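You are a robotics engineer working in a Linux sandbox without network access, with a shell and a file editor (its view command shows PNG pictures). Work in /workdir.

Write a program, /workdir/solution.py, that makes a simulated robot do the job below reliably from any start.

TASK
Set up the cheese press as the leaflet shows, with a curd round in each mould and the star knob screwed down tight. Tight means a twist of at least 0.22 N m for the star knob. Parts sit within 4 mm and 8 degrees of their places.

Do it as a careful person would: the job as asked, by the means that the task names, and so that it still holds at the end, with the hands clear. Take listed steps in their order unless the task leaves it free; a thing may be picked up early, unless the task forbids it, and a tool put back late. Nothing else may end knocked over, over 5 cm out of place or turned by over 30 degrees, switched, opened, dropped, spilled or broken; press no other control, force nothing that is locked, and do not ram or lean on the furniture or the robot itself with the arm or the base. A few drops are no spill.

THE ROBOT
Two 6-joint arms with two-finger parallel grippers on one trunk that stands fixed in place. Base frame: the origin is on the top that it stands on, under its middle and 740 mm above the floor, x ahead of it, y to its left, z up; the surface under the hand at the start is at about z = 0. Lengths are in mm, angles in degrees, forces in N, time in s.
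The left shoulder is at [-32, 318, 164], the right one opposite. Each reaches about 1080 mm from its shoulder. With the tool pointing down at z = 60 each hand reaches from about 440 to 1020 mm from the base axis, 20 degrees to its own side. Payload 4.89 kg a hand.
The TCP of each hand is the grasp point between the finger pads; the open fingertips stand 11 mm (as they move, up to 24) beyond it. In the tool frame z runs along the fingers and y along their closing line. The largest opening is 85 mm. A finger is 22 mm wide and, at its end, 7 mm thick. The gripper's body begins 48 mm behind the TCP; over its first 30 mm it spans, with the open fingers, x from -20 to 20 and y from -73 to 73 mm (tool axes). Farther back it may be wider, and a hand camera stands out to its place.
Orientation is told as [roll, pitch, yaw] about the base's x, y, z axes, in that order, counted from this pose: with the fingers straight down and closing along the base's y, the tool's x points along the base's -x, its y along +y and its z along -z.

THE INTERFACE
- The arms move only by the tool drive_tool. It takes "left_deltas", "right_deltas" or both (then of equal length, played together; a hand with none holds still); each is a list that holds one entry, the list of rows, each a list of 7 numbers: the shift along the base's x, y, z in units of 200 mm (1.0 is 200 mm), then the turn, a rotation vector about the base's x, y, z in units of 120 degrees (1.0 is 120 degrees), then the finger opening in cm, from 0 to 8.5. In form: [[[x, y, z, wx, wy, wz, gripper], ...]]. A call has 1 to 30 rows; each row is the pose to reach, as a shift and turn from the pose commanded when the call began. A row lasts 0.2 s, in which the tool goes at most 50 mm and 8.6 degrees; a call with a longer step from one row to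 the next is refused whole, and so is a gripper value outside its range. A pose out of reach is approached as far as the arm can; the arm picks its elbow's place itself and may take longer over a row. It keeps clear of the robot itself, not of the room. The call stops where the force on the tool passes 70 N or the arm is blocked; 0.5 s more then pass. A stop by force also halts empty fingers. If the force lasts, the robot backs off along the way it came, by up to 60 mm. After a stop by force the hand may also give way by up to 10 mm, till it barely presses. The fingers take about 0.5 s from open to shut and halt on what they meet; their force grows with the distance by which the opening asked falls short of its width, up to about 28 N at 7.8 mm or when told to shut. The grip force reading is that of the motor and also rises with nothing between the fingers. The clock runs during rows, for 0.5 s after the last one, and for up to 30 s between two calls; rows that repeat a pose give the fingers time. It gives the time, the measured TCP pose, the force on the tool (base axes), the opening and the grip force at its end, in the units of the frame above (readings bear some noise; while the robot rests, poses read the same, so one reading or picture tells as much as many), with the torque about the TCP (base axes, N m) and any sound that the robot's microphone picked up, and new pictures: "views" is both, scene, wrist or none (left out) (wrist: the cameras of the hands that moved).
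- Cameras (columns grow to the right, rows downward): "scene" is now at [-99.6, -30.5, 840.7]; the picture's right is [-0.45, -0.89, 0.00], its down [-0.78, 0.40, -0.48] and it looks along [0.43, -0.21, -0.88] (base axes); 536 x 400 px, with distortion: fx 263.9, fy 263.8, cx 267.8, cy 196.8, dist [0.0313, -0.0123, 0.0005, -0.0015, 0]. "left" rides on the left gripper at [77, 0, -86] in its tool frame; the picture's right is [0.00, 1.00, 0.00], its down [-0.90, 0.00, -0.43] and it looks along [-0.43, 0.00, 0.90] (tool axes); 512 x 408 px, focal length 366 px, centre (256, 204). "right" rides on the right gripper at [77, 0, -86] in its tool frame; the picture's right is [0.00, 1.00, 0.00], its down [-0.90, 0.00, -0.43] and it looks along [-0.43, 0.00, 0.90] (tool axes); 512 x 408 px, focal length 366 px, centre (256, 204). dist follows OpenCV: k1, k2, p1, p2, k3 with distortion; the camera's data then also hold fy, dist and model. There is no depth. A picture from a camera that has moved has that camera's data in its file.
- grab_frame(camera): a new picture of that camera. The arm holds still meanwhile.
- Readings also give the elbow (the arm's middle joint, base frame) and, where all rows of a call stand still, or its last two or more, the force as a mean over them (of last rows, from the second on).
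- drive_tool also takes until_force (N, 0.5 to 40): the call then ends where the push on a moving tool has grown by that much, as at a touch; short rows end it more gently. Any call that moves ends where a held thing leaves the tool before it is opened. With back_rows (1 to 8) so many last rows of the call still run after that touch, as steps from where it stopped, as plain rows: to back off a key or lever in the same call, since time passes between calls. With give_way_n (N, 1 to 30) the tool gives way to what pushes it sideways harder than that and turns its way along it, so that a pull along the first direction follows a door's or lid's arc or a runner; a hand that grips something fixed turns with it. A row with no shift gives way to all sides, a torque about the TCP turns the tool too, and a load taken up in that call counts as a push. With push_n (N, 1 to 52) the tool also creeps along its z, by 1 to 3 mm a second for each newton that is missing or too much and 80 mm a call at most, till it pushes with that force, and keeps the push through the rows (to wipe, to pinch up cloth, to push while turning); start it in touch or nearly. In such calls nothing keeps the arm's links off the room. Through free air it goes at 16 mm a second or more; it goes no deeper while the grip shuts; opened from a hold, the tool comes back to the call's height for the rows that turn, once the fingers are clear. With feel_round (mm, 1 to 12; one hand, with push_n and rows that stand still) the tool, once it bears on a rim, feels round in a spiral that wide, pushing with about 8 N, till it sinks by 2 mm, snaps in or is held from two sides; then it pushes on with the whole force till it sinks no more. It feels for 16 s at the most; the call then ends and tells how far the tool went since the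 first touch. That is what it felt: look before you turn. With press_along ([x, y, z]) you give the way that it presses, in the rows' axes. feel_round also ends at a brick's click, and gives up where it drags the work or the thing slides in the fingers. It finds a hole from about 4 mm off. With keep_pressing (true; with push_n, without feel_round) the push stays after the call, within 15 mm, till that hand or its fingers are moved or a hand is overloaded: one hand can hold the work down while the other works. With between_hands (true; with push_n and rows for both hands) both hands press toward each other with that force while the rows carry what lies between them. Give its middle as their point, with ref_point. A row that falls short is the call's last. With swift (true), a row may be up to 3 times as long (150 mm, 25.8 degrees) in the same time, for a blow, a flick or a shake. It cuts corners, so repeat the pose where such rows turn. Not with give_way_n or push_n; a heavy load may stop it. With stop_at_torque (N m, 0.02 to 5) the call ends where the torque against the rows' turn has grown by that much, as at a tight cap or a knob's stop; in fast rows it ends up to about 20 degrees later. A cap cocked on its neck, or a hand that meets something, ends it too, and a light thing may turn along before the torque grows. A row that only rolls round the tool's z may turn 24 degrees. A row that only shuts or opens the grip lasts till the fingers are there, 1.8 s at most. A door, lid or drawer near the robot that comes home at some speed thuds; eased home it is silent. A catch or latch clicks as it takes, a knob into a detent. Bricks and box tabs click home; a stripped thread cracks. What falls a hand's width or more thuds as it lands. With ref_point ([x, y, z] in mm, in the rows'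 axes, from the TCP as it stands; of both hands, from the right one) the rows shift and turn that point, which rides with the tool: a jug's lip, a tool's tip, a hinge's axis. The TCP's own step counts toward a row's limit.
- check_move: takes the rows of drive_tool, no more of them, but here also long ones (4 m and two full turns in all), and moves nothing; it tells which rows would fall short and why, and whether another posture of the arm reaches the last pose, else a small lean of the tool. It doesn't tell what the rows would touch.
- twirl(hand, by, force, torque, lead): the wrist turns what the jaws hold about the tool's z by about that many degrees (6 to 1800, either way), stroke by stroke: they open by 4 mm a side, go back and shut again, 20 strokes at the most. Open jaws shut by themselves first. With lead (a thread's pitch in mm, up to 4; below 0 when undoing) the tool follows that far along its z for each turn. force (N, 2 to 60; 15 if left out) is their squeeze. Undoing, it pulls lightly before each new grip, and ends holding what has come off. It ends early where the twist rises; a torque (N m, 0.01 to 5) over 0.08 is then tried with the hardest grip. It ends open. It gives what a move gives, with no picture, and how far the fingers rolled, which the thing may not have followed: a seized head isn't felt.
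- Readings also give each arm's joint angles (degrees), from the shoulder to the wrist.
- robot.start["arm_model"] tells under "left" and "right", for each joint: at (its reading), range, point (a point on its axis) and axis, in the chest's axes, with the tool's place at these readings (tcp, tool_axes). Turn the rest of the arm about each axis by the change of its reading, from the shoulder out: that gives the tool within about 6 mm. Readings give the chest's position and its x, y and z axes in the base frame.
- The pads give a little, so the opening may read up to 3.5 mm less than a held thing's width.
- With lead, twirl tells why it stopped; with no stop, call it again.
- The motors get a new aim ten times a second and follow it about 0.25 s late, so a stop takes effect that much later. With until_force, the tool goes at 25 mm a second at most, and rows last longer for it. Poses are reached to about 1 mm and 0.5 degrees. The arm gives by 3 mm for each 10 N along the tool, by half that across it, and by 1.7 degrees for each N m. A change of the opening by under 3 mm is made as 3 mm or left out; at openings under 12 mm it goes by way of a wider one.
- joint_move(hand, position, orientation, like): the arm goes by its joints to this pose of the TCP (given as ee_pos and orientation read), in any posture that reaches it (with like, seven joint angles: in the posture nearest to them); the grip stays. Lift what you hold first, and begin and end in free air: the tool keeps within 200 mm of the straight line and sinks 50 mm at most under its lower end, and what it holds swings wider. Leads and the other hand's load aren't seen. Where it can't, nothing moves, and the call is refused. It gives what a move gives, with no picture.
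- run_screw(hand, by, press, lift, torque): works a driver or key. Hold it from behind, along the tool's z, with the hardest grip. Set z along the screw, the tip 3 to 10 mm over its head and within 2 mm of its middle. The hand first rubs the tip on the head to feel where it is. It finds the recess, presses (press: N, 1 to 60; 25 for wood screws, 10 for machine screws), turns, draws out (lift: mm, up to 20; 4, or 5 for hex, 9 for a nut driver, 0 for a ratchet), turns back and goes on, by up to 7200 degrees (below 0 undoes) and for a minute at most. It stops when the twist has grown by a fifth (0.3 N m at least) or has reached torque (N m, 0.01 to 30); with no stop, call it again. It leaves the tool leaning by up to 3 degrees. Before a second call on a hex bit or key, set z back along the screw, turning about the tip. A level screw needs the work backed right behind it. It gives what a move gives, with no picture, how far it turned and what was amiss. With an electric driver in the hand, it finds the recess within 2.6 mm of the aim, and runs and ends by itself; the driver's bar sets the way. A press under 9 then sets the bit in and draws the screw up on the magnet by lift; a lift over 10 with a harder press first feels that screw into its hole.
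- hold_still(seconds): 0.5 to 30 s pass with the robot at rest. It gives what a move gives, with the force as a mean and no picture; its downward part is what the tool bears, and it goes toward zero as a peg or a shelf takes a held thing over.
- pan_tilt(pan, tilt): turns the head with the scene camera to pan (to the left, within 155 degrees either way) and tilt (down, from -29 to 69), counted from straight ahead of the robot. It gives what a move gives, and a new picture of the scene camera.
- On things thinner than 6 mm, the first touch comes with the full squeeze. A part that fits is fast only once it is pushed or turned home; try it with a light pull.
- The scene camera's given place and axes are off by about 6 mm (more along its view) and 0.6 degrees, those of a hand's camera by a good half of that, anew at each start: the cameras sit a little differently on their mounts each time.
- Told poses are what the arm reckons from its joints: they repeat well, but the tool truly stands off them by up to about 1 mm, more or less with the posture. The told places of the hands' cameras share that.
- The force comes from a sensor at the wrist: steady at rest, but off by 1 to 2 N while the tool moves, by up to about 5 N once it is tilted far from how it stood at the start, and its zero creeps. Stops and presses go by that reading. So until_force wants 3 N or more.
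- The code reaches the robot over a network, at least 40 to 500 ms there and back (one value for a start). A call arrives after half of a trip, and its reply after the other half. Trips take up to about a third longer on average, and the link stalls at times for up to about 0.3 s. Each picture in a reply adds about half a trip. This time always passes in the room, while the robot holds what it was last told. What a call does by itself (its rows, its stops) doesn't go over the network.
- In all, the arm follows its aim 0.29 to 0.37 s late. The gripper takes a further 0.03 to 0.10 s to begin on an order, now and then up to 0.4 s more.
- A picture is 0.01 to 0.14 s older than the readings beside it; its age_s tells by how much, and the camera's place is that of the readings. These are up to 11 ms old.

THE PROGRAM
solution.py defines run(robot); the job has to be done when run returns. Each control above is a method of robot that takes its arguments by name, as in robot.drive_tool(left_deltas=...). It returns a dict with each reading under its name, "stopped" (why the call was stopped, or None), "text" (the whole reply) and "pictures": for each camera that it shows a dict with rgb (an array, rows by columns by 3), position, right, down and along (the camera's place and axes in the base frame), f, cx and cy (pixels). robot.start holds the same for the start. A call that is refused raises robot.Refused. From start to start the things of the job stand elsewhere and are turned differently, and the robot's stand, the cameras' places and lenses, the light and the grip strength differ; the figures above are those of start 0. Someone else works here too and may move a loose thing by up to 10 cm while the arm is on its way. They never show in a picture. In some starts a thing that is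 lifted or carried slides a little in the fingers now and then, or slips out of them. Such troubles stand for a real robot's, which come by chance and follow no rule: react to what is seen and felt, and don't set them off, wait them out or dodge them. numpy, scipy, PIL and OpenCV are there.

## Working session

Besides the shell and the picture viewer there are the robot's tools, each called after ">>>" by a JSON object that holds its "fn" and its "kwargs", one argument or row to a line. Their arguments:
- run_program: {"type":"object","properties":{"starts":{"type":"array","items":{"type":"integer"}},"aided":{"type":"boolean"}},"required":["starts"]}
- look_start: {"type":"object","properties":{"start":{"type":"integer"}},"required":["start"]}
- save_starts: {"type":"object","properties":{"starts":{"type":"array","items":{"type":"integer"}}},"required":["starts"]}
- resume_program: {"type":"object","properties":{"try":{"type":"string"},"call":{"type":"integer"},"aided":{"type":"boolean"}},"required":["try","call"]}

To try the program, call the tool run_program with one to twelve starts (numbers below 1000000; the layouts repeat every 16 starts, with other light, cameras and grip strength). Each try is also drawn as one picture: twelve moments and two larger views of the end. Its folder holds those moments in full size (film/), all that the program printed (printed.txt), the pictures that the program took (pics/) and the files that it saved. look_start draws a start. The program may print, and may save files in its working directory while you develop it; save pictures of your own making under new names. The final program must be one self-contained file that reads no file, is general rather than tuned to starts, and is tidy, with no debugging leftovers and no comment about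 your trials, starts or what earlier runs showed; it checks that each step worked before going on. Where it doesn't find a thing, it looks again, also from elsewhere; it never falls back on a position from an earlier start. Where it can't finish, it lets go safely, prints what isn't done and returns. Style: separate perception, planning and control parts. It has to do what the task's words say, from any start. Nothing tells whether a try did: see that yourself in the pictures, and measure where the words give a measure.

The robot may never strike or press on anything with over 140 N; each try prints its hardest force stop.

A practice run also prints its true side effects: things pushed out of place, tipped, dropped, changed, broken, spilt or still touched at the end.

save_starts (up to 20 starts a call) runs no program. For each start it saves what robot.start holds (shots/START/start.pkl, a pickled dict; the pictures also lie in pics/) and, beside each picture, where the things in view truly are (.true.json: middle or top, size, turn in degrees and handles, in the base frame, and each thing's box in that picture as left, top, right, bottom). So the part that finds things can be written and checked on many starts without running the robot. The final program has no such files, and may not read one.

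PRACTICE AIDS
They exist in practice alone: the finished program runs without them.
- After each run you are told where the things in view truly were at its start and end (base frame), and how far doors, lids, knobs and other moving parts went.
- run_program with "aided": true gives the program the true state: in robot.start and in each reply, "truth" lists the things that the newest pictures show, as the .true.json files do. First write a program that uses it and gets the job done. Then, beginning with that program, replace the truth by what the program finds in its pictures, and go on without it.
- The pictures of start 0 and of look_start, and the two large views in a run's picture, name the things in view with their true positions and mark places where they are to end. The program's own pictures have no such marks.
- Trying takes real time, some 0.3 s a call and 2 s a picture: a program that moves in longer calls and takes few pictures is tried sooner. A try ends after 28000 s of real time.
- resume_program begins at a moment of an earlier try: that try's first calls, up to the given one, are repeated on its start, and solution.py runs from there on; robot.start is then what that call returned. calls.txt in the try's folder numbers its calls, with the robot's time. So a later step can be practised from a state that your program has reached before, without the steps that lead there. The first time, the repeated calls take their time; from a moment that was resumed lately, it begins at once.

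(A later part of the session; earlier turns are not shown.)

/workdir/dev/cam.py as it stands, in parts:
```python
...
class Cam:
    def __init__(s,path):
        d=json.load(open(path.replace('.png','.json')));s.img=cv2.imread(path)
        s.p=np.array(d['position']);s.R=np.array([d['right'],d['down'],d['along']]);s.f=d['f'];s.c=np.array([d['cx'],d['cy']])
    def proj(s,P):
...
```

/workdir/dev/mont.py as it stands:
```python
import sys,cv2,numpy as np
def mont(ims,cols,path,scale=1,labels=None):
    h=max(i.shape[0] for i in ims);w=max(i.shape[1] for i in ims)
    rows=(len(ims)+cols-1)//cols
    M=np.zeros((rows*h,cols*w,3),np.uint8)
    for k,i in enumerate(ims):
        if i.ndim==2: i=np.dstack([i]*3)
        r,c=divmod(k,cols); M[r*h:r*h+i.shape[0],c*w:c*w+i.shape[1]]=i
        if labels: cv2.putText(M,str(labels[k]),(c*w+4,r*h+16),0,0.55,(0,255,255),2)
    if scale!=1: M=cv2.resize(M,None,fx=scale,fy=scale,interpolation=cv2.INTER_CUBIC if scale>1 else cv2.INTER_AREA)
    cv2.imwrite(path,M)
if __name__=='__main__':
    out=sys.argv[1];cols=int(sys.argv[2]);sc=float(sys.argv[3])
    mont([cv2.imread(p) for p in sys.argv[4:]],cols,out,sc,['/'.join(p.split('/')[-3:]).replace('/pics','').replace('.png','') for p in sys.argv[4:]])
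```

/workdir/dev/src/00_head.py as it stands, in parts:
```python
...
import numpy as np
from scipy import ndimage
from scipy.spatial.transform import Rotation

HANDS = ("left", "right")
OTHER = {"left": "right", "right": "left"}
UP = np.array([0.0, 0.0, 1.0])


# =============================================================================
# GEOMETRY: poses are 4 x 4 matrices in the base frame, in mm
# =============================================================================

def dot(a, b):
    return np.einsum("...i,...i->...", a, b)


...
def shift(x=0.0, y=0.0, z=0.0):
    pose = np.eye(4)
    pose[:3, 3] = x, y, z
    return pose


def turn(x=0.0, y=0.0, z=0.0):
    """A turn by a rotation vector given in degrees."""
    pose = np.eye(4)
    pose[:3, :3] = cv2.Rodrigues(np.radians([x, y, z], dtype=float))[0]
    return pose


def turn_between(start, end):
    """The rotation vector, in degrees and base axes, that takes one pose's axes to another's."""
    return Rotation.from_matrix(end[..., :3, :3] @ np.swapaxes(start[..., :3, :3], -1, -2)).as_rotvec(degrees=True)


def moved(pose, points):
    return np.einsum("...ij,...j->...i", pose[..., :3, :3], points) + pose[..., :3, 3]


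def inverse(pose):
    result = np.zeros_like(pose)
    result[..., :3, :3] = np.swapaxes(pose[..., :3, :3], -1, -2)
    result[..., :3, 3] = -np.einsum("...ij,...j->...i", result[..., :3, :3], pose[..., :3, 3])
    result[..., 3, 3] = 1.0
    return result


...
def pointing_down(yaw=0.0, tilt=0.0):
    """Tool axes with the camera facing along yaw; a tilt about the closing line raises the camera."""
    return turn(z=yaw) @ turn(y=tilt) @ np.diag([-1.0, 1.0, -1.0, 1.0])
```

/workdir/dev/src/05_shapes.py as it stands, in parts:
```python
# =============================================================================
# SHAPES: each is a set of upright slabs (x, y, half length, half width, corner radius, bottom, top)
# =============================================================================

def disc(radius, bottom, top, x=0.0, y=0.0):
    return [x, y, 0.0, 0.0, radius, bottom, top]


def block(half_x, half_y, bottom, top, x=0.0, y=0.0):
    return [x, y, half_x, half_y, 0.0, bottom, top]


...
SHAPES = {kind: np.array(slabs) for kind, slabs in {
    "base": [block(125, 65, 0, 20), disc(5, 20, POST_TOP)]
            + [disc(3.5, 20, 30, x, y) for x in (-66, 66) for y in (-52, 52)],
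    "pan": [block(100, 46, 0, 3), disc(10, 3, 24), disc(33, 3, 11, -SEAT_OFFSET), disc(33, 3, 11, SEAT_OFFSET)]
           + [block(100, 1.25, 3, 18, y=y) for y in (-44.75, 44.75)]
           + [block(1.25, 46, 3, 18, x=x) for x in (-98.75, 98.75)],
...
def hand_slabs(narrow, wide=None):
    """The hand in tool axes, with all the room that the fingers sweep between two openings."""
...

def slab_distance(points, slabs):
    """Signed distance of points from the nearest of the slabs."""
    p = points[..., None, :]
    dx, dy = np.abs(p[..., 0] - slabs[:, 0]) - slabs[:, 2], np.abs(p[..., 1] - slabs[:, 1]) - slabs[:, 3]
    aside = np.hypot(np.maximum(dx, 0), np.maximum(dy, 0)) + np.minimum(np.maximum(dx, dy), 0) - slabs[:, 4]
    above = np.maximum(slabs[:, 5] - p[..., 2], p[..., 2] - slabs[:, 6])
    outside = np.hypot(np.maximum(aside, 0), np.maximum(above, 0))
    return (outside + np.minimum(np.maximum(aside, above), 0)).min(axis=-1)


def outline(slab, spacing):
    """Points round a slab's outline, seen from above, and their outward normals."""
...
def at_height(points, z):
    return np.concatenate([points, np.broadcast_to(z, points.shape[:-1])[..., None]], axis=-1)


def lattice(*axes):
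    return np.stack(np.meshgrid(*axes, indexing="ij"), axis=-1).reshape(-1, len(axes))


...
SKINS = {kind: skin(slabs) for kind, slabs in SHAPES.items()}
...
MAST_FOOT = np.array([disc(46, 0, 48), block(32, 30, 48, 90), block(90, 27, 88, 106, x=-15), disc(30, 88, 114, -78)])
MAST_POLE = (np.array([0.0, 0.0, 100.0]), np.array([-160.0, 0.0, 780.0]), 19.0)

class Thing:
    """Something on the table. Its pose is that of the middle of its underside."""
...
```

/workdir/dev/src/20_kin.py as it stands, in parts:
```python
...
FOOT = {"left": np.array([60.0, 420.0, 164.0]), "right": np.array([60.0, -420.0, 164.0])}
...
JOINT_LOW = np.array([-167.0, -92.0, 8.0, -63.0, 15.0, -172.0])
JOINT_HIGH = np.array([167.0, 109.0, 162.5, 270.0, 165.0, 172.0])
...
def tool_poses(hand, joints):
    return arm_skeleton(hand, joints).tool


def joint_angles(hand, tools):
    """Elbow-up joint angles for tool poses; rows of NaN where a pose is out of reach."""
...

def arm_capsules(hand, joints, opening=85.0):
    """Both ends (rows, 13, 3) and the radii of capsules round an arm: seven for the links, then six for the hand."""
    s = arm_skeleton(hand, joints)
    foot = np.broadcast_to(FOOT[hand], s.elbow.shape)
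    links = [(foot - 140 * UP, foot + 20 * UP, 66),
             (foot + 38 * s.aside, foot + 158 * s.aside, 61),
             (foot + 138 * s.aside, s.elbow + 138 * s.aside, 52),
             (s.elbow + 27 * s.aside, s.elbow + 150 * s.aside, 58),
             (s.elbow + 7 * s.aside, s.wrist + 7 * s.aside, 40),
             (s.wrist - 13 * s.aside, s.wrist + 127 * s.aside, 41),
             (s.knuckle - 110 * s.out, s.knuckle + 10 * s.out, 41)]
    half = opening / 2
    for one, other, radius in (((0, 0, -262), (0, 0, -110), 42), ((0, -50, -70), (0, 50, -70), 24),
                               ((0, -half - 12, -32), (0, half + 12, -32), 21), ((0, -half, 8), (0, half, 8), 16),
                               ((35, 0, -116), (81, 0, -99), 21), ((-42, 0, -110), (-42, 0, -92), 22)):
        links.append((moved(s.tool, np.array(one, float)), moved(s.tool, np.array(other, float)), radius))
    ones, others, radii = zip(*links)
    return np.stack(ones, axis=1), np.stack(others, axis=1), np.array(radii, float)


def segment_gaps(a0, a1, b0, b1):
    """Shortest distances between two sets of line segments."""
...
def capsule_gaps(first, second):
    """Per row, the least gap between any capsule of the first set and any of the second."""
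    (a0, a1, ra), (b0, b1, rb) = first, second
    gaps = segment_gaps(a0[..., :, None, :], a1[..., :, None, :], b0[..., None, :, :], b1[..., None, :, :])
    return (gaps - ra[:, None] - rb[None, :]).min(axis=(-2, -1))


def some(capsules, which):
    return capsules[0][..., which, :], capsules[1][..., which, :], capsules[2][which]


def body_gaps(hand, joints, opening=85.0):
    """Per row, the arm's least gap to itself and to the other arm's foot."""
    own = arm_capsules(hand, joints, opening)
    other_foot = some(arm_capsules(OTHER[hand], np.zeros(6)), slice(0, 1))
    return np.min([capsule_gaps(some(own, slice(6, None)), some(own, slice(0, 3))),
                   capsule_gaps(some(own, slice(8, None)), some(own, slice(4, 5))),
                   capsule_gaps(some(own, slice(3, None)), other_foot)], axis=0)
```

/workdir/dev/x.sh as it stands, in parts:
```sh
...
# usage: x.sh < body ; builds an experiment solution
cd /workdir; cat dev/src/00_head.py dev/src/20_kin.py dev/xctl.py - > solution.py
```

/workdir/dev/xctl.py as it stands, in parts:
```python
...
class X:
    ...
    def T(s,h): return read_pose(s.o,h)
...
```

```bash
cd /workdir; python3 - <<'E'
import re
p='dev/src/00_head.py';s=open(p).read()
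s=s.replace("from scipy import ndimage\n","from scipy import ndimage\nfrom scipy.sparse.csgraph import dijkstra\nfrom scipy.spatial import cKDTree\n")
s=s.replace('''UP = np.array([0.0, 0.0, 1.0])
''','''UP = np.array([0.0, 0.0, 1.0])
WIDE_OPEN = 85.0


class Trouble(Exception):
    """A step did not go as planned."""
''')
s+='''

def steps_between(start, end, length=45.0, angle=8.0):
    """Evenly spaced poses along the straight way from one pose (left out) to another."""
    travel, swing = end[:3, 3] - start[:3, 3], turn_between(start, end)
    count = int(max(1, np.ceil(np.linalg.norm(travel) / length), np.ceil(np.linalg.norm(swing) / angle)))
    shares = np.arange(1, count + 1)[:, None] / count
    poses = np.tile(np.eye(4), (count, 1, 1))
    poses[:, :3, :3] = Rotation.from_rotvec(shares * swing, degrees=True).as_matrix() @ start[:3, :3]
    poses[:, :3, 3] = start[:3, 3] + shares * travel
    return poses
'''
open(p,'w').write(s)

p='dev/src/05_shapes.py';s=open(p).read()
s=s.replace("(x, y, half length, half width, corner radius, bottom, top)","(x, y, half length, half width, radius, bottom, top, bore radius)")
s=s.replace('''def disc(radius, bottom, top, x=0.0, y=0.0):
    return [x, y, 0.0, 0.0, radius, bottom, top]''','''def disc(radius, bottom, top, x=0.0, y=0.0, bore=0.0):
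    return [x, y, 0.0, 0.0, radius, bottom, top, bore]''')
s=s.replace("return [x, y, half_x, half_y, 0.0, bottom, top]","return [x, y, half_x, half_y, 0.0, bottom, top, 0.0]")
open(p,'w').write(s)

p='dev/src/20_kin.py';s=open(p).read()
s=s[:s.index('def some(')]
s=s.replace("def arm_capsules(hand, joints, opening=85.0):\n    \"\"\"Both ends (rows, 13, 3) and the radii of capsules round an arm: seven for the links, then six for the hand.\"\"\"",
"def arm_capsules(hand, joints, opening=WIDE_OPEN, load=None):\n    \"\"\"Both ends and the radii of capsules round an arm: seven for its links, then those of its hand and load.\"\"\"")
a=s.index("    half = opening / 2\n");b=s.index("    ones, others, radii = zip")
s=s[:a]+'''    half = opening / 2
    carried = [((0, 0, -262), (0, 0, -110), 42), ((0, -50, -70), (0, 50, -70), 24),
               ((0, -half - 12, -32), (0, half + 12, -32), 21), ((0, -half, 8), (0, half, 8), 16),
               ((35, 0, -116), (81, 0, -99), 21), ((-42, 0, -110), (-42, 0, -92), 22)]
    for one, other, radius in carried + ([load.capsule()] if load else []):
        links.append((moved(s.tool, np.array(one, float)), moved(s.tool, np.array(other, float)), radius))
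'''+s[b:]
s+='''def some(capsules, which):
    return capsules[0][..., which, :], capsules[1][..., which, :], capsules[2][which]


def spheres(capsules):
    """Centres and radii of spheres that fill capsules."""
    ones, others, radii = capsules
    counts = np.ceil(np.linalg.norm(ones[0] - others[0], axis=-1) / (0.8 * radii)).astype(int) + 1
    which = np.repeat(np.arange(len(radii)), counts)
    shares = np.concatenate([np.linspace(0, 1, count) for count in counts])[:, None]
    return ones[:, which] + shares * (others - ones)[:, which], radii[which]


def body_gaps(hand, arm):
    """Per row, the least gap of an arm's capsules to each other and to the other arm's foot."""
    other_foot = some(arm_capsules(OTHER[hand], np.zeros(6)), slice(0, 1))
    return np.min([capsule_gaps(some(arm, slice(6, None)), some(arm, slice(0, 3))),
                   capsule_gaps(some(arm, slice(8, None)), some(arm, slice(4, 5))),
                   capsule_gaps(some(arm, slice(3, None)), other_foot)], axis=0)
'''
open(p,'w').write(s)

p='dev/src/05_shapes.py';s=open(p).read()
s=s.replace("MAST_POLE = (np.array([0.0, 0.0, 100.0]), np.array([-160.0, 0.0, 780.0]), 19.0)",
"MAST_CAPSULES = (np.array([[0.0, 0.0, 100.0], [-130.0, 0.0, 830.0]]),\n                 np.array([[-160.0, 0.0, 780.0], [-130.0, 0.0, 900.0]]), np.array([19.0, 110.0]))")
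s+='''
    def capsule(self):
        """The ends and the radius of a capsule that holds it."""
        points = SKINS[self.kind]
        low, high = points.min(axis=0), points.max(axis=0)
        half = np.array([high[0] - high[1] / 2, 0, 0]) * (high[0] > 2 * high[1])
        centre = (low + high) / 2
        radius = np.linalg.norm(points - centre - np.clip(points - centre, -half, half), axis=1).max()
        return moved(self.pose, centre - half), moved(self.pose, centre + half), radius
'''
open(p,'w').write(s)
E
cat > dev/src/25_room.py <<'E'


class Room:
    """What is known of the surroundings: the walls, the things on the table and other clutter."""

    def __init__(self):
        self.walls = np.zeros((0, 3))
        self.things = []
        self.clutter = np.zeros((0, 3))
        self.travel_height = 290.0

    def all(self, kind):
        return [thing for thing in self.things if thing.kind == kind]

    def obstacles(self, without=()):
        points = [thing.points() for thing in self.things if thing not in without]
        return cKDTree(np.vstack(points + [self.clutter, MAST_SKIN]))

    def wall_gaps(self, points):
        return (self.walls[:, 2] - points[..., :2] @ self.walls[:, :2].T).min(axis=-1, initial=1e4)


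class Space:
    """Where one arm may go. Its methods give margins in mm; below zero a posture is ruled out."""

    def __init__(self, room, hand, without=(), other_joints=None):
        self.room, self.hand = room, hand
        self.obstacles = room.obstacles(without)
        self.other_arm = None if other_joints is None else arm_capsules(OTHER[hand], other_joints)

    def margins(self, arm, bulky):
        """Margins of an arm's capsules, of which only the bulky ones are compared with things on the table."""
        centres, radii = spheres(some(arm, slice(1, None)))
        margins = [body_gaps(self.hand, arm) - 22, capsule_gaps(some(arm, slice(2, None)), MAST_CAPSULES) - 8,
                   (self.room.wall_gaps(centres) - radii).min(axis=1) - 35]
        if self.other_arm is not None:
            margins.append(capsule_gaps(some(arm, slice(1, None)), self.other_arm) - 22)
        centres, radii = spheres(some(arm, bulky))
        gaps = self.obstacles.query(centres, distance_upper_bound=120.0)[0] - radii
        margins += [gaps.min(axis=1) - 10, (centres[..., 2] - radii).min(axis=1) - 15]
        return np.min(margins, axis=0)

    def travel_margins(self, joints, opening=WIDE_OPEN, load=None):
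        """Margins for moving freely, well above the loose things."""
        joints = np.atleast_2d(joints)
        reachable = np.isfinite(joints).all(axis=1)
        arm = arm_capsules(self.hand, np.nan_to_num(joints), opening, load)
        ones, others, radii = some(arm, slice(4, None))
        heights = (np.minimum(ones[..., 2], others[..., 2]) - radii).min(axis=1) - self.room.travel_height
        return np.where(reachable, np.minimum(self.margins(arm, slice(1, None)), heights), -1e3)

    def hand_gaps(self, tools, slabs):
        """Per pose, the gap between the hand's true shape and the nearest thing that it could come down on."""
        corners = np.vstack([at_height(outline(slab, 50.0)[0], z) for slab in slabs for z in slab[5:7]])
        lowest = moved(tools[:, None], corners)[..., 2].min()
        gaps = []
        for tool in tools:
            near = self.obstacles.data[self.obstacles.query_ball_point(moved(tool, -80 * UP), 150.0)]
            near = moved(inverse(tool), near[near[:, 2] > lowest - 0.8])
            gaps.append(slab_distance(near, slabs).min(initial=50.0) if lowest > 0.5 else -1.0)
        return np.array(gaps)

    def route(self, start, goal, opening=WIDE_OPEN, load=None):
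        """Postures to pass through in straight joint moves, from one posture to another."""
        ends = np.array([start, goal])
        slack = np.minimum(self.travel_margins(ends, opening, load), 0) - 1

        def free(one, other):
            joints = np.linspace(one, other, int(joint_distance(one, other) / 15) + 2)
            near_end = joint_distance(joints[:, None], ends) < 150
            return (self.travel_margins(joints, opening, load) >= (near_end * slack).min(axis=1)).all()

        if free(start, goal):
            return ends
        random = np.random.default_rng(0)
        for count, spread in ((150, 1.0), (500, 2.0)):
            nodes = start + random.uniform(-0.1, 1.1, (count, 1)) * (goal - start)
            nodes += spread * random.normal(size=(count, 4)) @ DETOURS
            nodes = np.vstack([nodes] + [joint_angles(self.hand, shift(z=z) @ tool_poses(self.hand, ends))
                                         for z in (50, 100, 170, 250)])
            nodes = nodes[((nodes >= JOINT_LOW) & (nodes <= JOINT_HIGH)).all(axis=1)]
            nodes = np.vstack([ends, nodes[self.travel_margins(nodes, opening, load) > 10]])
            chain = shortest_chain(nodes, free)
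            if chain is not None:
                return nodes[chain]
        raise Trouble(f"there is no free way for the {self.hand} arm")

    def rest_postures(self, roll):
        """Folded postures, out of the way, with their margins."""
        joints = np.array([[heading, lean, bend, lean + bend, 90.0, roll] for heading in np.arange(-160.0, 161.0, 16.0)
                           for lean, bend in ((-12.0, 100.0), (-22.0, 62.0), (-35.0, 115.0))])
        margins = self.travel_margins(joints)
        return joints[margins > 5]


DETOURS = np.array([[25.0, 0, 0, 0, 0, 0], [0, 16, 0, 16, 0, 0], [0, 0, 18, 18, 0, 0], [0, 0, 0, 0, 0, 40]])


def joint_distance(one, other):
    """Roughly how far, in mm, some part of the arm goes between two postures."""
    return np.linalg.norm((one - other) * (13.0, 13.0, 10.0, 6.0, 5.0, 3.0), axis=-1)


def shortest_chain(nodes, free, patience=250):
    """Indices of a short chain of free steps from the first node to the second; steps are checked on demand."""
    lengths = joint_distance(nodes[:, None], nodes) + 60
    checked = set()
    for _ in range(patience):
        before = dijkstra(lengths, indices=0, return_predecessors=True)[1]
        chain = [1]
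        while chain[0] > 0:
            chain.insert(0, before[chain[0]])
        if chain[0] < 0:
            return None
        steps = [step for step in zip(chain, chain[1:]) if step not in checked]
        for one, other in steps:
            if not free(nodes[one], nodes[other]):
                lengths[one, other] = lengths[other, one] = 0
                break
            checked.add((one, other))
        else:
            return chain
    return None
E
sed -i 's/^MAST_CAPSULES = /MAST_SKIN = skin(MAST_FOOT)\nMAST_CAPSULES = /' dev/src/05_shapes.py
cat > dev/build.py <<'E'
"""build.py [extra files...] : joins dev/src/*.py (and extras) into solution.py ; with -o path to write elsewhere"""
import glob,sys
a=sys.argv[1:];out='/workdir/solution.py'
if '-o' in a: i=a.index('-o');out=a[i+1];del a[i:i+2]
parts=[open(f).read().strip('\n') for f in sorted(glob.glob('/workdir/dev/src/*.py'))+a]
open(out,'w').write('\n\n\n'.join(parts)+'\n')
E
python3 dev/build.py -o dev/sol.py && cd dev && python3 -c "
from sol import *
for k in SHAPES: print(k,len(SKINS[k]),np.round(np.hstack(Thing(k,np.eye(4)).capsule()),1))
"
```

```text
base 910 [  0.    0.   90.5   0.    0.   90.5 167.5]
pan 1362 [-77.    0.   12.   77.    0.   12.   52.8]
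mould 217 [ 0.   0.  28.   0.   0.  28.  40.3]
curd 161 [ 0.   0.  23.   0.   0.  23.  33.2]
follower 155 [ 0.   0.  26.   0.   0.  26.  36.1]
bar 255 [-71.5   0.    8.   71.5   0.    8.   20.6]
spring 49 [ 0.   0.  15.   0.   0.  15.  17.8]
washer 37 [ 0.   0.   4.5  0.   0.   4.5 14.7]
knob 235 [ 0.   0.  11.   0.   0.  11.  27.8]
slate 299 [-65.    0.    3.   65.    0.    3.   44.8]
board 370 [-72.5   0.   14.   72.5   0.   14.   41.6]
```

```bash
cd /workdir; cat > dev/src/10_view.py <<'E'
# =============================================================================
# PERCEPTION: pictures
# =============================================================================

def span(origin, ray, low, high):
    """The stretch of a ray, as shares of its length, that lies between two bounds."""
    ray = np.where(np.abs(ray) < 1e-9, 1e-9, ray)
    one, other = (low - origin) / ray, (high - origin) / ray
    return np.minimum(one, other), np.maximum(one, other)


def round_span(x, y, along_x, along_y, radius):
    """The stretch of a ray that lies within a circle; it is empty where the ray misses it."""
    square = along_x ** 2 + along_y ** 2 + 1e-9
    middle = -(x * along_x + y * along_y) / square
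    half = middle ** 2 - (x ** 2 + y ** 2 - radius ** 2) / square
    half = np.sign(half) * np.sqrt(np.abs(half))
    return middle - half, middle + half


def hidden(eye, points, pose, slabs, grown=0.0):
    """Which points the slabs at a pose hide from an eye."""
    eye, points = moved(inverse(pose), eye), moved(inverse(pose), points)
    ray_x, ray_y, ray_z = np.moveaxis(points - eye, -1, 0)[..., None]
    x, y, half_x, half_y, radius, bottom, top, bore = slabs.T
    x, y = eye[0] - x, eye[1] - y
    flat = span(x, ray_x, -half_x - grown, half_x + grown), span(y, ray_y, -half_y - grown, half_y + grown)
    circle, upright = round_span(x, y, ray_x, ray_y, radius + grown), span(eye[2], ray_z, bottom - grown, top + grown)
    enter = np.maximum(np.where(radius > 0, circle[0], np.maximum(flat[0][0], flat[1][0])), upright[0]).clip(0)
    leave = np.minimum(np.where(radius > 0, circle[1], np.minimum(flat[0][1], flat[1][1])), upright[1]).clip(None, 1)
    hollow = round_span(x, y, ray_x, ray_y, np.maximum(bore - grown, 0))
    return ((enter < leave) & ~((bore > 0) & (hollow[0] < enter) & (leave < hollow[1]))).any(axis=-1)


def behind_capsules(eye, points, capsules):
    ones, others, radii = capsules
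    return (segment_gaps(eye, points[..., None, :], ones, others) < radii + 8).any(axis=-1)


def log_colour(rgb):
    """Two hue coordinates and the brightness, all as logarithms, so that light and colour cast only shift them."""
    red, green, blue = np.moveaxis(np.log(rgb + 6.0), -1, 0)
    return np.stack([red - green, blue - green, green], axis=-1).astype(np.float32)


def table_colour(colours):
    """The commonest green among log colours."""
    colours = colours[(colours[..., 0] < -0.1) & (colours[..., 1] < -0.03) & (colours[..., 2] > 3.4)]
    if len(colours) < 500:
        return None
    usual = np.median(colours, axis=0)
    for _ in range(3):
        usual = np.median(colours[np.linalg.norm(colours[:, :2] - usual[:2], axis=1) < 0.1], axis=0)
    return usual


class Camera:
    """A camera at one place, with what of the robot stands in its view."""

    def __init__(self, pose, lens, tool=None, opening=WIDE_OPEN, capsules=()):
        self.told, self.lens, self.tool, self.opening = pose, lens, tool, opening
        self.capsules = [MAST_CAPSULES[0][:1], MAST_CAPSULES[1][:1], MAST_CAPSULES[2][:1]]
        for more in capsules:
            self.capsules = [np.concatenate(pair) for pair in zip(self.capsules, more)]
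        self.mount = np.eye(4)

    @property
    def pose(self):
        return self.told @ self.mount

    def pixels(self, points, pose=None):
        """Where points fall in the picture, as column and row."""
        local = moved(inverse(self.pose if pose is None else pose), points)
        flat = local[..., :2] / np.maximum(local[..., 2:], 1e-3)
        square = np.minimum(dot(flat, flat), 2.5)[..., None]
        flat = flat * (1 + self.lens.bulge[0] * square + self.lens.bulge[1] * square ** 2)
        return self.lens.focal * flat + self.lens.centre - 0.5

    def shows(self, points, border=6):
        """Which points are within the picture and not behind the robot."""
        pixels = self.pixels(points)
        seen = ((pixels > border) & (pixels < self.lens.size - 1 - border)).all(axis=-1)
        eye, points = self.pose[:3, 3], points[seen]
        covered = behind_capsules(eye, points, self.capsules) | hidden(eye, points, np.eye(4), MAST_FOOT, 2.0)
        if self.tool is not None:
            covered |= hidden(eye, points, self.tool, hand_slabs(self.opening)[FINGER_SLABS], 1.5)
        seen[seen] = ~covered
        return seen


def camera_of(picture):
    """The told pose and the lens of the camera that took a picture."""
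    pose = shift(*picture["position"])
    pose[:3, :3] = Rotation.from_matrix(np.transpose([picture[axis] for axis in ("right", "down", "along")])).as_matrix()
    lens = SimpleNamespace(focal=picture["f"], centre=np.array([picture["cx"], picture["cy"]]),
                           bulge=picture.get("dist", (0.0, 0.0)), size=np.array(picture["rgb"].shape[1::-1]))
    return pose, lens


def sample(image, pixels):
    """An image's values at pixel places of any shape."""
    flat = pixels.reshape(-1, 2).astype(np.float32)
    padded = np.resize(flat, (len(flat) // 1024 + 1, 1024, 2))
    values = cv2.remap(image, padded, None, cv2.INTER_LINEAR, borderMode=cv2.BORDER_REPLICATE)
    return values.reshape(-1, *image.shape[2:])[:len(flat)].reshape(pixels.shape[:-1] + image.shape[2:])


class View(Camera):
    """A picture with its camera."""

    def __init__(self, picture, **surroundings):
        super().__init__(*camera_of(picture), **surroundings)
        self.rgb = cv2.GaussianBlur(picture["rgb"].astype(np.float32), (0, 0), 0.7)
        colours = log_colour(self.rgb)
        self.table = table_colour(colours[::3, ::3])
        self.colours = colours - (0 if self.table is None else self.table)

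    def bare(self, points):
        """Which points have the table's colour."""
        colours = sample(self.colours, self.pixels(points))
        return (np.linalg.norm(colours[..., :2], axis=-1) < 0.13) & (np.abs(colours[..., 2]) < 0.9)


def find_table(views):
    """The table's edges as rows (outward x, outward y, distance from the origin), the nearest one first."""
    steps = np.arange(-1500.0, 1501.0, 10.0)
    cells = at_height(lattice(steps, steps), 0.0)
    bare = np.any([view.shows(cells, 2) & view.bare(cells) for view in views], axis=0)
    bare = ndimage.binary_opening(bare.reshape(len(steps), -1), np.ones((4, 4)))
    labels, _ = ndimage.label(ndimage.binary_dilation(bare, iterations=6))
    sizes = np.bincount(labels[bare], minlength=1)
    points = cells[(bare & (sizes[labels] > 0.15 * sizes.max())).ravel(), :2]
    if len(points) < 2000:
        raise Trouble("the table was not found")
    angle = np.radians(cv2.minAreaRect(points.astype(np.float32))[2]) + np.arange(4) * np.pi / 2
    outward = np.stack([np.cos(angle), np.sin(angle)], axis=1)
    edges = np.column_stack([outward, (points @ outward.T).max(axis=0)])
    return edges[np.argsort(edges[:, 2])]
E
python3 - <<'E'
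p='/workdir/dev/src/05_shapes.py';s=open(p).read()
s=s.replace("def slab_distance(","FINGER_SLABS = slice(5, None)\n\n\ndef slab_distance(")
open(p,'w').write(s)
E
cat > dev/src/40_control.py <<'E'
# =============================================================================
# CONTROL
# =============================================================================

class Arms:
    """Moves the two arms and keeps their latest readings."""

    def __init__(self, robot):
        self.robot, self.reading = robot, robot.start
        self.opening = dict.fromkeys(HANDS, WIDE_OPEN)

    def call(self, control, **arguments):
        try:
            self.reading = {**self.reading, "stopped": None, **getattr(self.robot, control)(**arguments)}
        except self.robot.Refused as refusal:
            raise Trouble(f"{control} was refused: {refusal}") from refusal
        return self.reading

    def pose(self, hand):
        pose = shift(*self.reading[hand + "_ee_pos"])
        pose[:3, :3] = Rotation.from_euler("xyz", self.reading[hand + "_orientation"], degrees=True).as_matrix()
        return pose @ pointing_down()

    def joints(self, hand):
        return np.delete(np.array(self.reading[hand + "_joint angles"], float), 2)

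    def width(self, hand):
        return self.reading[hand + "_grip_width"]

    def drive(self, hand, poses, **options):
        """One call that takes the tool through poses. Tells why it was stopped, if it was."""
        start = self.pose(hand)
        rows = np.column_stack([(poses[:, :3, 3] - start[:3, 3]) / 200, turn_between(start, poses) / 120,
                                np.full(len(poses), self.opening[hand] / 10)])
        return self.call("drive_tool", **{hand + "_deltas": [rows.tolist()]}, **options)["stopped"]

    def play(self, hand, poses):
        """Takes the tool through any number of poses, and checks that it got there."""
        while len(poses):
            swings = np.linalg.norm(turn_between(np.concatenate([[self.pose(hand)], poses[:-1]]), poses), axis=1)
            count = min(30, np.searchsorted(np.cumsum(swings), 165.0))
            stopped = self.drive(hand, poses[:count])
            reached, wanted, poses = self.pose(hand), poses[count - 1], poses[count:]
            if stopped:
                raise Trouble(f"the {hand} arm was stopped: {stopped}")
            if np.linalg.norm((reached - wanted)[:3, 3]) > 5 or np.linalg.norm(turn_between(reached, wanted)) > 2.5:
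                raise Trouble(f"the {hand} arm fell short")

    def line(self, hand, pose, step=45.0):
        self.play(hand, steps_between(self.pose(hand), pose, step))

    def follow(self, hand, postures):
        """Goes through postures in straight joint moves."""
        legs = [np.linspace(one, other, int(joint_distance(one, other) / 2) + 2)
                for one, other in zip(postures, postures[1:])]
        tools = tool_poses(hand, np.vstack(legs))
        rows = np.maximum(np.linalg.norm(np.diff(tools[:, :3, 3], axis=0), axis=1) / 42,
                          np.linalg.norm(turn_between(tools[:-1], tools[1:]), axis=1) / 7.4).cumsum()
        eased = np.concatenate([[0.4], np.arange(1.1, rows[-1] - 0.4), [rows[-1] - 0.4]]).clip(0, rows[-1])
        self.play(hand, tools[np.append(np.searchsorted(rows, np.sort(eased)) + 1, -1)])

    def grip(self, hand, opening):
        self.opening[hand] = float(np.clip(opening, 0, WIDE_OPEN))
        self.drive(hand, self.pose(hand)[None])

    def surroundings(self, hand):
        """What of the robot may stand in a camera's view."""
        links = [some(arm_capsules(arm, self.joints(arm)), slice(0, 5 if arm == hand else None)) for arm in HANDS]
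        return [(ones[0], others[0], radii) for ones, others, radii in links]

    def look(self, hand):
        picture = self.call("grab_frame", camera=hand)["pictures"][hand]
        return View(picture, tool=self.pose(hand), opening=self.width(hand), capsules=self.surroundings(hand))

    def look_round(self, pan, tilt):
        picture = self.call("pan_tilt", pan=pan, tilt=tilt)["pictures"]["scene"]
        return View(picture, capsules=self.surroundings(None))
E
cat > dev/src/27_survey.py <<'E'


class Survey:
    """Chooses high viewpoints, one after another, until the table has been seen all over."""

    def __init__(self, room, table_edges, lens, camera_in_tool):
        self.room, self.lens, self.camera_in_tool = room, lens, camera_in_tool
        steps = np.arange(-1200.0, 1201.0, 50.0)
        cells = at_height(lattice(steps, steps), 0.0)
        from_feet = np.min([np.linalg.norm((cells - FOOT[hand])[:, :2], axis=1) for hand in HANDS], axis=0)
        on_table = (cells[:, :2] @ table_edges[:, :2].T < table_edges[:, 2] - 20).all(axis=1)
        self.cells = cells[on_table & (from_feet > 100) & (from_feet < 950) & (np.hypot(*cells.T[:2]) > 60)]
        self.need = np.ones(len(self.cells))

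    def viewpoints(self, hand, other_joints):
        """Postures that look down from high up, and which cells each one shows."""
        spots = self.cells[(self.cells[:, :2] % 100 == 0).all(axis=1)]
        tools = np.array([shift(x, y, 335.0) @ pointing_down(yaw, tilt) for x, y, _ in spots
                          for yaw in range(0, 360, 60) for tilt in (25.0,)])
        joints = joint_angles(hand, tools)
        free = Space(self.room, hand, other_joints=other_joints).travel_margins(joints) > 10
        ones, others, radii = some(arm_capsules(hand, joints[free]), slice(0, 3))
        other_arm = [part[0] if part.ndim > 1 else part
                     for part in some(arm_capsules(OTHER[hand], other_joints), slice(0, 3))]
        cameras = [Camera(tool @ self.camera_in_tool, self.lens, tool, capsules=[(one, other, radii), other_arm])
                   for tool, one, other in zip(tools[free], ones, others)]
        return joints[free], np.array([camera.shows(self.cells + 20 * UP, 25) for camera in cameras])

    def tour(self, hand, start, other_joints, least_gain):
        """The postures that are still worth a picture, in a handy order."""
        joints, shown = self.viewpoints(hand, other_joints)
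        nearer = np.linalg.norm(self.cells - FOOT[hand], axis=1) < np.linalg.norm(self.cells - FOOT[OTHER[hand]], axis=1)
        chosen = []
        while len(joints):
            gains = shown @ (self.need * np.where(nearer, 1.0, 0.5))
            for done in chosen:
                gains[joint_distance(joints, done) < 120] = 0
            best = np.argmax(gains - joint_distance(joints, start) / 150)
            if gains[best] < least_gain:
                break
            chosen.append(joints[best])
            self.need[shown[best]] *= 0.3
        order = [start]
        while chosen:
            order.append(chosen.pop(np.argmin(joint_distance(np.array(chosen), order[-1]))))
        return order[1:]
E
python3 dev/build.py -o dev/sol.py && cd dev && cat > t2.py <<'E'
from sol import *
import pickle,time
class R:
    Refused=Exception
for s in range(16):
    r=R();r.start=pickle.load(open(f'../shots/{s}/start.pkl','rb'));a=Arms(r)
    v=View(r.start['pictures']['scene'],capsules=a.surroundings(None))
    e=find_table([v]);print(s,v.table.round(2),[(round(np.degrees(np.arctan2(x[1],x[0]))),round(x[2])) for x in e],[a.pose(h)[:3,3].round() for h in HANDS])
E
python3 t2.py
```

```text
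0 [-0.19 -0.17  4.8 ] [(135, 255), (-135, 389), (45, 665), (-45, 1131)] [array([384., -54., 326.]), array([ 404., -592.,  308.])]
1 [-0.19 -0.14  4.72] [(138, 317), (-132, 407), (48, 608), (-42, 1178)] [array([558., -57., 310.]), array([ 170., -810.,  310.])]Traceback (most recent call last):
  File "/workdir/dev/t2.py", line 8, in <module>
    e=find_table([v]);print(s,v.table.round(2),[(round(np.degrees(np.arctan2(x[1],x[0]))),round(x[2])) for x in e],[a.pose(h)[:3,3].round() for h in HANDS])
  File "/workdir/dev/sol.py", line 376, in find_table
    raise Trouble("the table was not found")
sol.Trouble: the table was not found
```

```bash
cd /workdir/dev; cat > t2.py <<'E'
from sol import *
import pickle,time
from mont import mont
class R:
    Refused=Exception
ims=[]
for s in range(16):
    r=R();r.start=pickle.load(open(f'../shots/{s}/start.pkl','rb'));a=Arms(r)
    v=View(r.start['pictures']['scene'],capsules=a.surroundings(None))
    print(s,v.table,[a.pose(h)[:3,3].round() for h in HANDS])
    c=v.colours
    ims.append(np.clip(np.dstack([128+c[...,1]*300,128+0*c[...,2],128+c[...,0]*300]),0,255).astype(np.uint8))
mont(ims,4,'../view/a.png',0.75,list(range(16)))
E
python3 t2.py
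```

```text
0 [-0.18552446 -0.16927862  4.80262   ] [array([384., -54., 326.]), array([ 404., -592.,  308.])]
1 [-0.18993115 -0.1405847   4.7244263 ] [array([558., -57., 310.]), array([ 170., -810.,  310.])]
2 None [array([385., -50., 349.]), array([ 314., -787.,  275.])]
3 [-0.14450717 -0.1628704   4.766101  ] [array([552., -94., 252.]), array([ 384., -474.,  289.])]
4 [-0.21965718 -0.11759686  4.5107765 ] [array([466., -93., 262.]), array([ 294., -770.,  247.])]
5 [-0.23384762 -0.13589191  4.677724  ] [array([472., -50., 245.]), array([ 535., -480.,  264.])]
6 [-0.218359   -0.08378839  4.6016073 ] [array([386., -40., 302.]), array([ 350., -895.,  247.])]
7 [-0.22030687 -0.09123278  4.7472777 ] [array([473., -34., 297.]), array([ 333., -494.,  345.])]
8 [-0.18065739 -0.12988114  4.769663  ] [array([594., 170., 290.]), array([ 642., -308.,  294.])]
9 [-0.2547264  -0.08740234  4.645705  ] [array([386., -44., 344.]), array([ 304., -777.,  338.])]
10 [-0.17836952 -0.14182329  4.7500005 ] [array([471., -60., 285.]), array([ 379., -533.,  288.])]
11 [-0.22940779 -0.08770466  4.8068323 ] [array([549., 115., 265.]), array([ 557., -373.,  286.])]
12 [-0.20286918 -0.13230419  4.658404  ] [array([474., -10., 255.]), array([ 310., -783.,  267.])]
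13 [-0.19772434 -0.13358784  4.6517687 ] [array([475.,  -2., 247.]), array([ 415., -462.,  352.])]
14 [-0.21573544 -0.07647491  4.672762  ] [array([468., -87., 287.]), array([ 295., -770.,  252.])]
15 [-0.18336415 -0.13045573  4.521712  ] [array([475.,  12., 282.]), array([ 472., -651.,  348.])]
```

View /workdir/view/a.png

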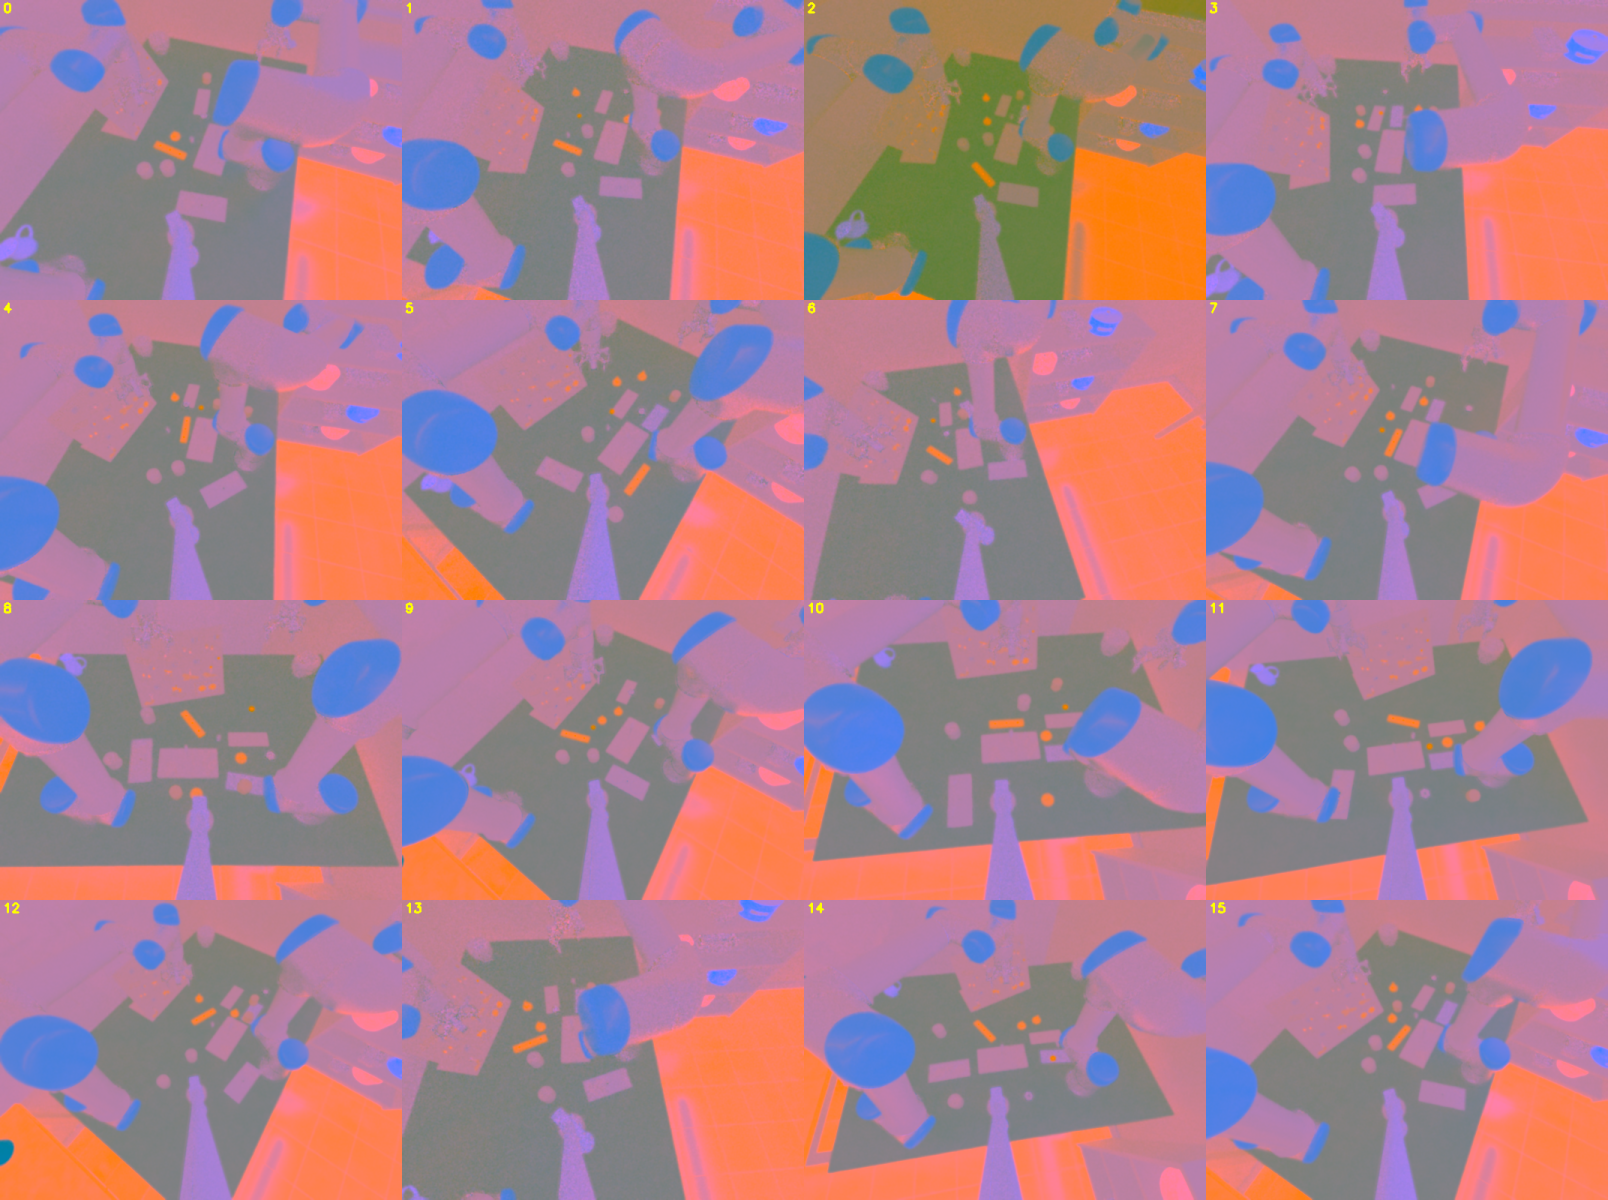

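```bash
cd /workdir; python3 - <<'E'
p='/workdir/dev/src/10_view.py';s=open(p).read()
s=s.replace("""    colours = colours[(colours[..., 0] < -0.1) & (colours[..., 1] < -0.03) & (colours[..., 2] > 3.4)]
""","""    red, blue, brightness = np.moveaxis(colours, -1, 0)
    colours = colours[(red + blue < -0.22) & (np.abs(red - blue) < 0.45) & (brightness > 3.4)]
""")
open(p,'w').write(s)
E
cat > dev/src/45_moves.py <<'E'


class Mover:
    """Takes the arms about the room, and each one out of the other's way."""

    def __init__(self, arms, room):
        self.arms, self.room = arms, room
        self.load = dict.fromkeys(HANDS)

    def space(self, hand, without=()):
        return Space(self.room, hand, without, self.arms.joints(OTHER[hand]))

    def travel(self, hand, goal):
        route = self.space(hand).route(self.arms.joints(hand), goal, self.arms.opening[hand], self.load[hand])
        if joint_distance(route[0], route[-1]) > 2:
            self.arms.follow(hand, route)

    def make_room(self, hand, postures, always=False):
        """Folds the other arm away if it stands too near to postures of this one."""
        other, wanted = OTHER[hand], arm_capsules(hand, postures, WIDE_OPEN, self.load[hand])
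        if not always and arm_gaps(other, self.arms.joints(other)[None], wanted)[0] > 60:
            return
        rests = self.space(other).rest_postures(np.clip(self.arms.joints(other)[5], -120, 120))
        gaps = arm_gaps(other, rests, wanted)
        merits = np.minimum(gaps, 60) * 10 + np.minimum(gaps, 300) - joint_distance(rests, self.arms.joints(other)) / 25
        for rest in rests[np.argsort(-merits)[:3]]:
            try:
                return self.travel(other, rest)
            except Trouble as trouble:
                print(trouble)
        raise Trouble(f"the {other} arm cannot be folded away")
E
cat >> dev/src/20_kin.py <<'E'


def arm_gaps(hand, joints, other_arm):
    """Per row of joints, the gap between that arm, less its foot, and the other arm in any of its postures."""
    ones, others, radii = some(arm_capsules(hand, joints), slice(1, None))
    return capsule_gaps((ones[:, None], others[:, None], radii), some(other_arm, slice(1, None))).min(axis=1)
E
cat > dev/e_survey.py <<'E'
import pickle,time
LOG=[]
def logged(arms,tag,v):
    o=arms.reading
    LOG.append(dict(tag=tag,reading={k:o[k] for k in o if k not in('pictures','text','arm_model')},picture=o['pictures']))
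def run(robot):
    t0=time.time()
    arms=Arms(robot);room=Room();mover=Mover(arms,room)
    views=[View(robot.start['pictures']['scene'],capsules=arms.surroundings(None))];logged(arms,'scene',0)
    for h in HANDS:
        p=arms.pose(h);p[2,3]=max(p[2,3],340);arms.line(h,p)
    for pan in (-60,55):
        views.append(arms.look_round(pan,55));logged(arms,'scene',0)
    edges=find_table(views);print([(round(np.degrees(np.arctan2(x[1],x[0]))),round(x[2])) for x in edges])
    room.walls=edges[1:]
    cam,lens=camera_of(robot.start['pictures']['left'])
    T=shift(*robot.start['left_ee_pos']);a0=Arms(robot)
    survey=Survey(room,edges,lens,inverse(a0.pose('left'))@cam)
    try:
      for gain in (14,):
        for h in HANDS:
            t=time.time()
            mid=joint_angles(h,np.array([shift(350,y,340)@pointing_down(0,0) for y in (-200,0,200)]))
            mover.make_room(h,mid[np.isfinite(mid).all(axis=1)],always=True)
            print('parked',arms.joints(OTHER[h]),round(time.time()-t,1));t=time.time()
            tour=survey.tour(h,arms.joints(h),arms.joints(OTHER[h]),gain)
            print(h,len(tour),'views; unseen',(survey.need==1).sum(),'of',len(survey.need),'plan',round(time.time()-t,1))
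            for q in tour:
                mover.travel(h,q);arms.look(h);logged(arms,'survey',0)
                print(' ',arms.reading['time_s'],arms.pose(h)[:3,3],round(time.time()-t0))
    finally:
        for l in LOG:
            for p in l['picture'].values(): p['rgb']=cv2.imencode('.png',p['rgb'])[1]
        pickle.dump(LOG,open('log.pkl','wb'))
E
cat > dev/fake.py <<'E'
"""a kinematic stand-in for the robot, to test planning offline"""
import pickle,numpy as np
from scipy.spatial.transform import Rotation
class Fake:
    class Refused(Exception): pass
    def __init__(s,S,start):
        s.S=S;s.start=pickle.load(open(f'/workdir/shots/{start}/start.pkl','rb'));s.o=dict(s.start);s.t=0
        a=S.Arms(s);s.T={h:a.pose(h) for h in S.HANDS};s.path=[]
    def drive_tool(s,left_deltas=None,right_deltas=None,**kw):
        S=s.S
        for h,d in (('left',left_deltas),('right',right_deltas)):
            if d is None: continue
            rows=np.array(d[0]);assert 1<=len(rows)<=30
            T0=s.T[h];P=T0
            for r in rows:
                T=S.turn(*(r[3:6]*120))@T0;T[:3,3]=T0[:3,3]+r[:3]*200
                assert np.linalg.norm(T[:3,3]-P[:3,3])<=50 and np.linalg.norm(S.turn_between(P,T))<=8.6,(T-P)
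                P=T
            s.T[h]=P;q=S.joint_angles(h,P)[0];assert np.isfinite(q).all()
            s.o[h+'_ee_pos']=P[:3,3].round(1);s.o[h+'_orientation']=Rotation.from_matrix((P@S.pointing_down())[:3,:3]).as_euler('xyz',degrees=True)
            s.o[h+'_joint angles']=np.insert(q,2,0);s.o[h+'_grip_width']=rows[-1,6]*10;s.t+=0.2*len(rows)+0.8
        s.o['time_s']=round(s.t,1);return dict(s.o)
    def grab_frame(s,camera): return dict(s.o,pictures={camera:dict(s.start['pictures'][camera])})
    def pan_tilt(s,pan,tilt): return s.grab_frame('scene')
E
python3 dev/build.py -o dev/sol.py dev/e_survey.py && cd dev && cat > t3.py <<'E'
import sol,sys
from fake import Fake
for s in map(int,sys.argv[1:]):
    print('start',s);sol.LOG.clear();sol.run(Fake(sol,s))
E
python3 t3.py 2 8; rm -f log.pkl
```

```text
start 2
[(133, 364), (-137, 386), (43, 685), (-47, 1115)]
there is no free way for the right arm
there is no free way for the right arm
there is no free way for the right armTraceback (most recent call last):
  File "/workdir/dev/t3.py", line 4, in <module>
    print('start',s);sol.LOG.clear();sol.run(Fake(sol,s))
                                     ~~~~~~~^^^^^^^^^^^^^
  File "/workdir/dev/sol.py", line 813, in run
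    mover.make_room(h,mid[np.isfinite(mid).all(axis=1)],always=True)
    ~~~~~~~~~~~~~~~^^^^^^^^^^^^^^^^^^^^^^^^^^^^^^^^^^^^^^^^^^^^^^^^^
  File "/workdir/dev/sol.py", line 787, in make_room
    raise Trouble(f"the {other} arm cannot be folded away")
sol.Trouble: the right arm cannot be folded away
```

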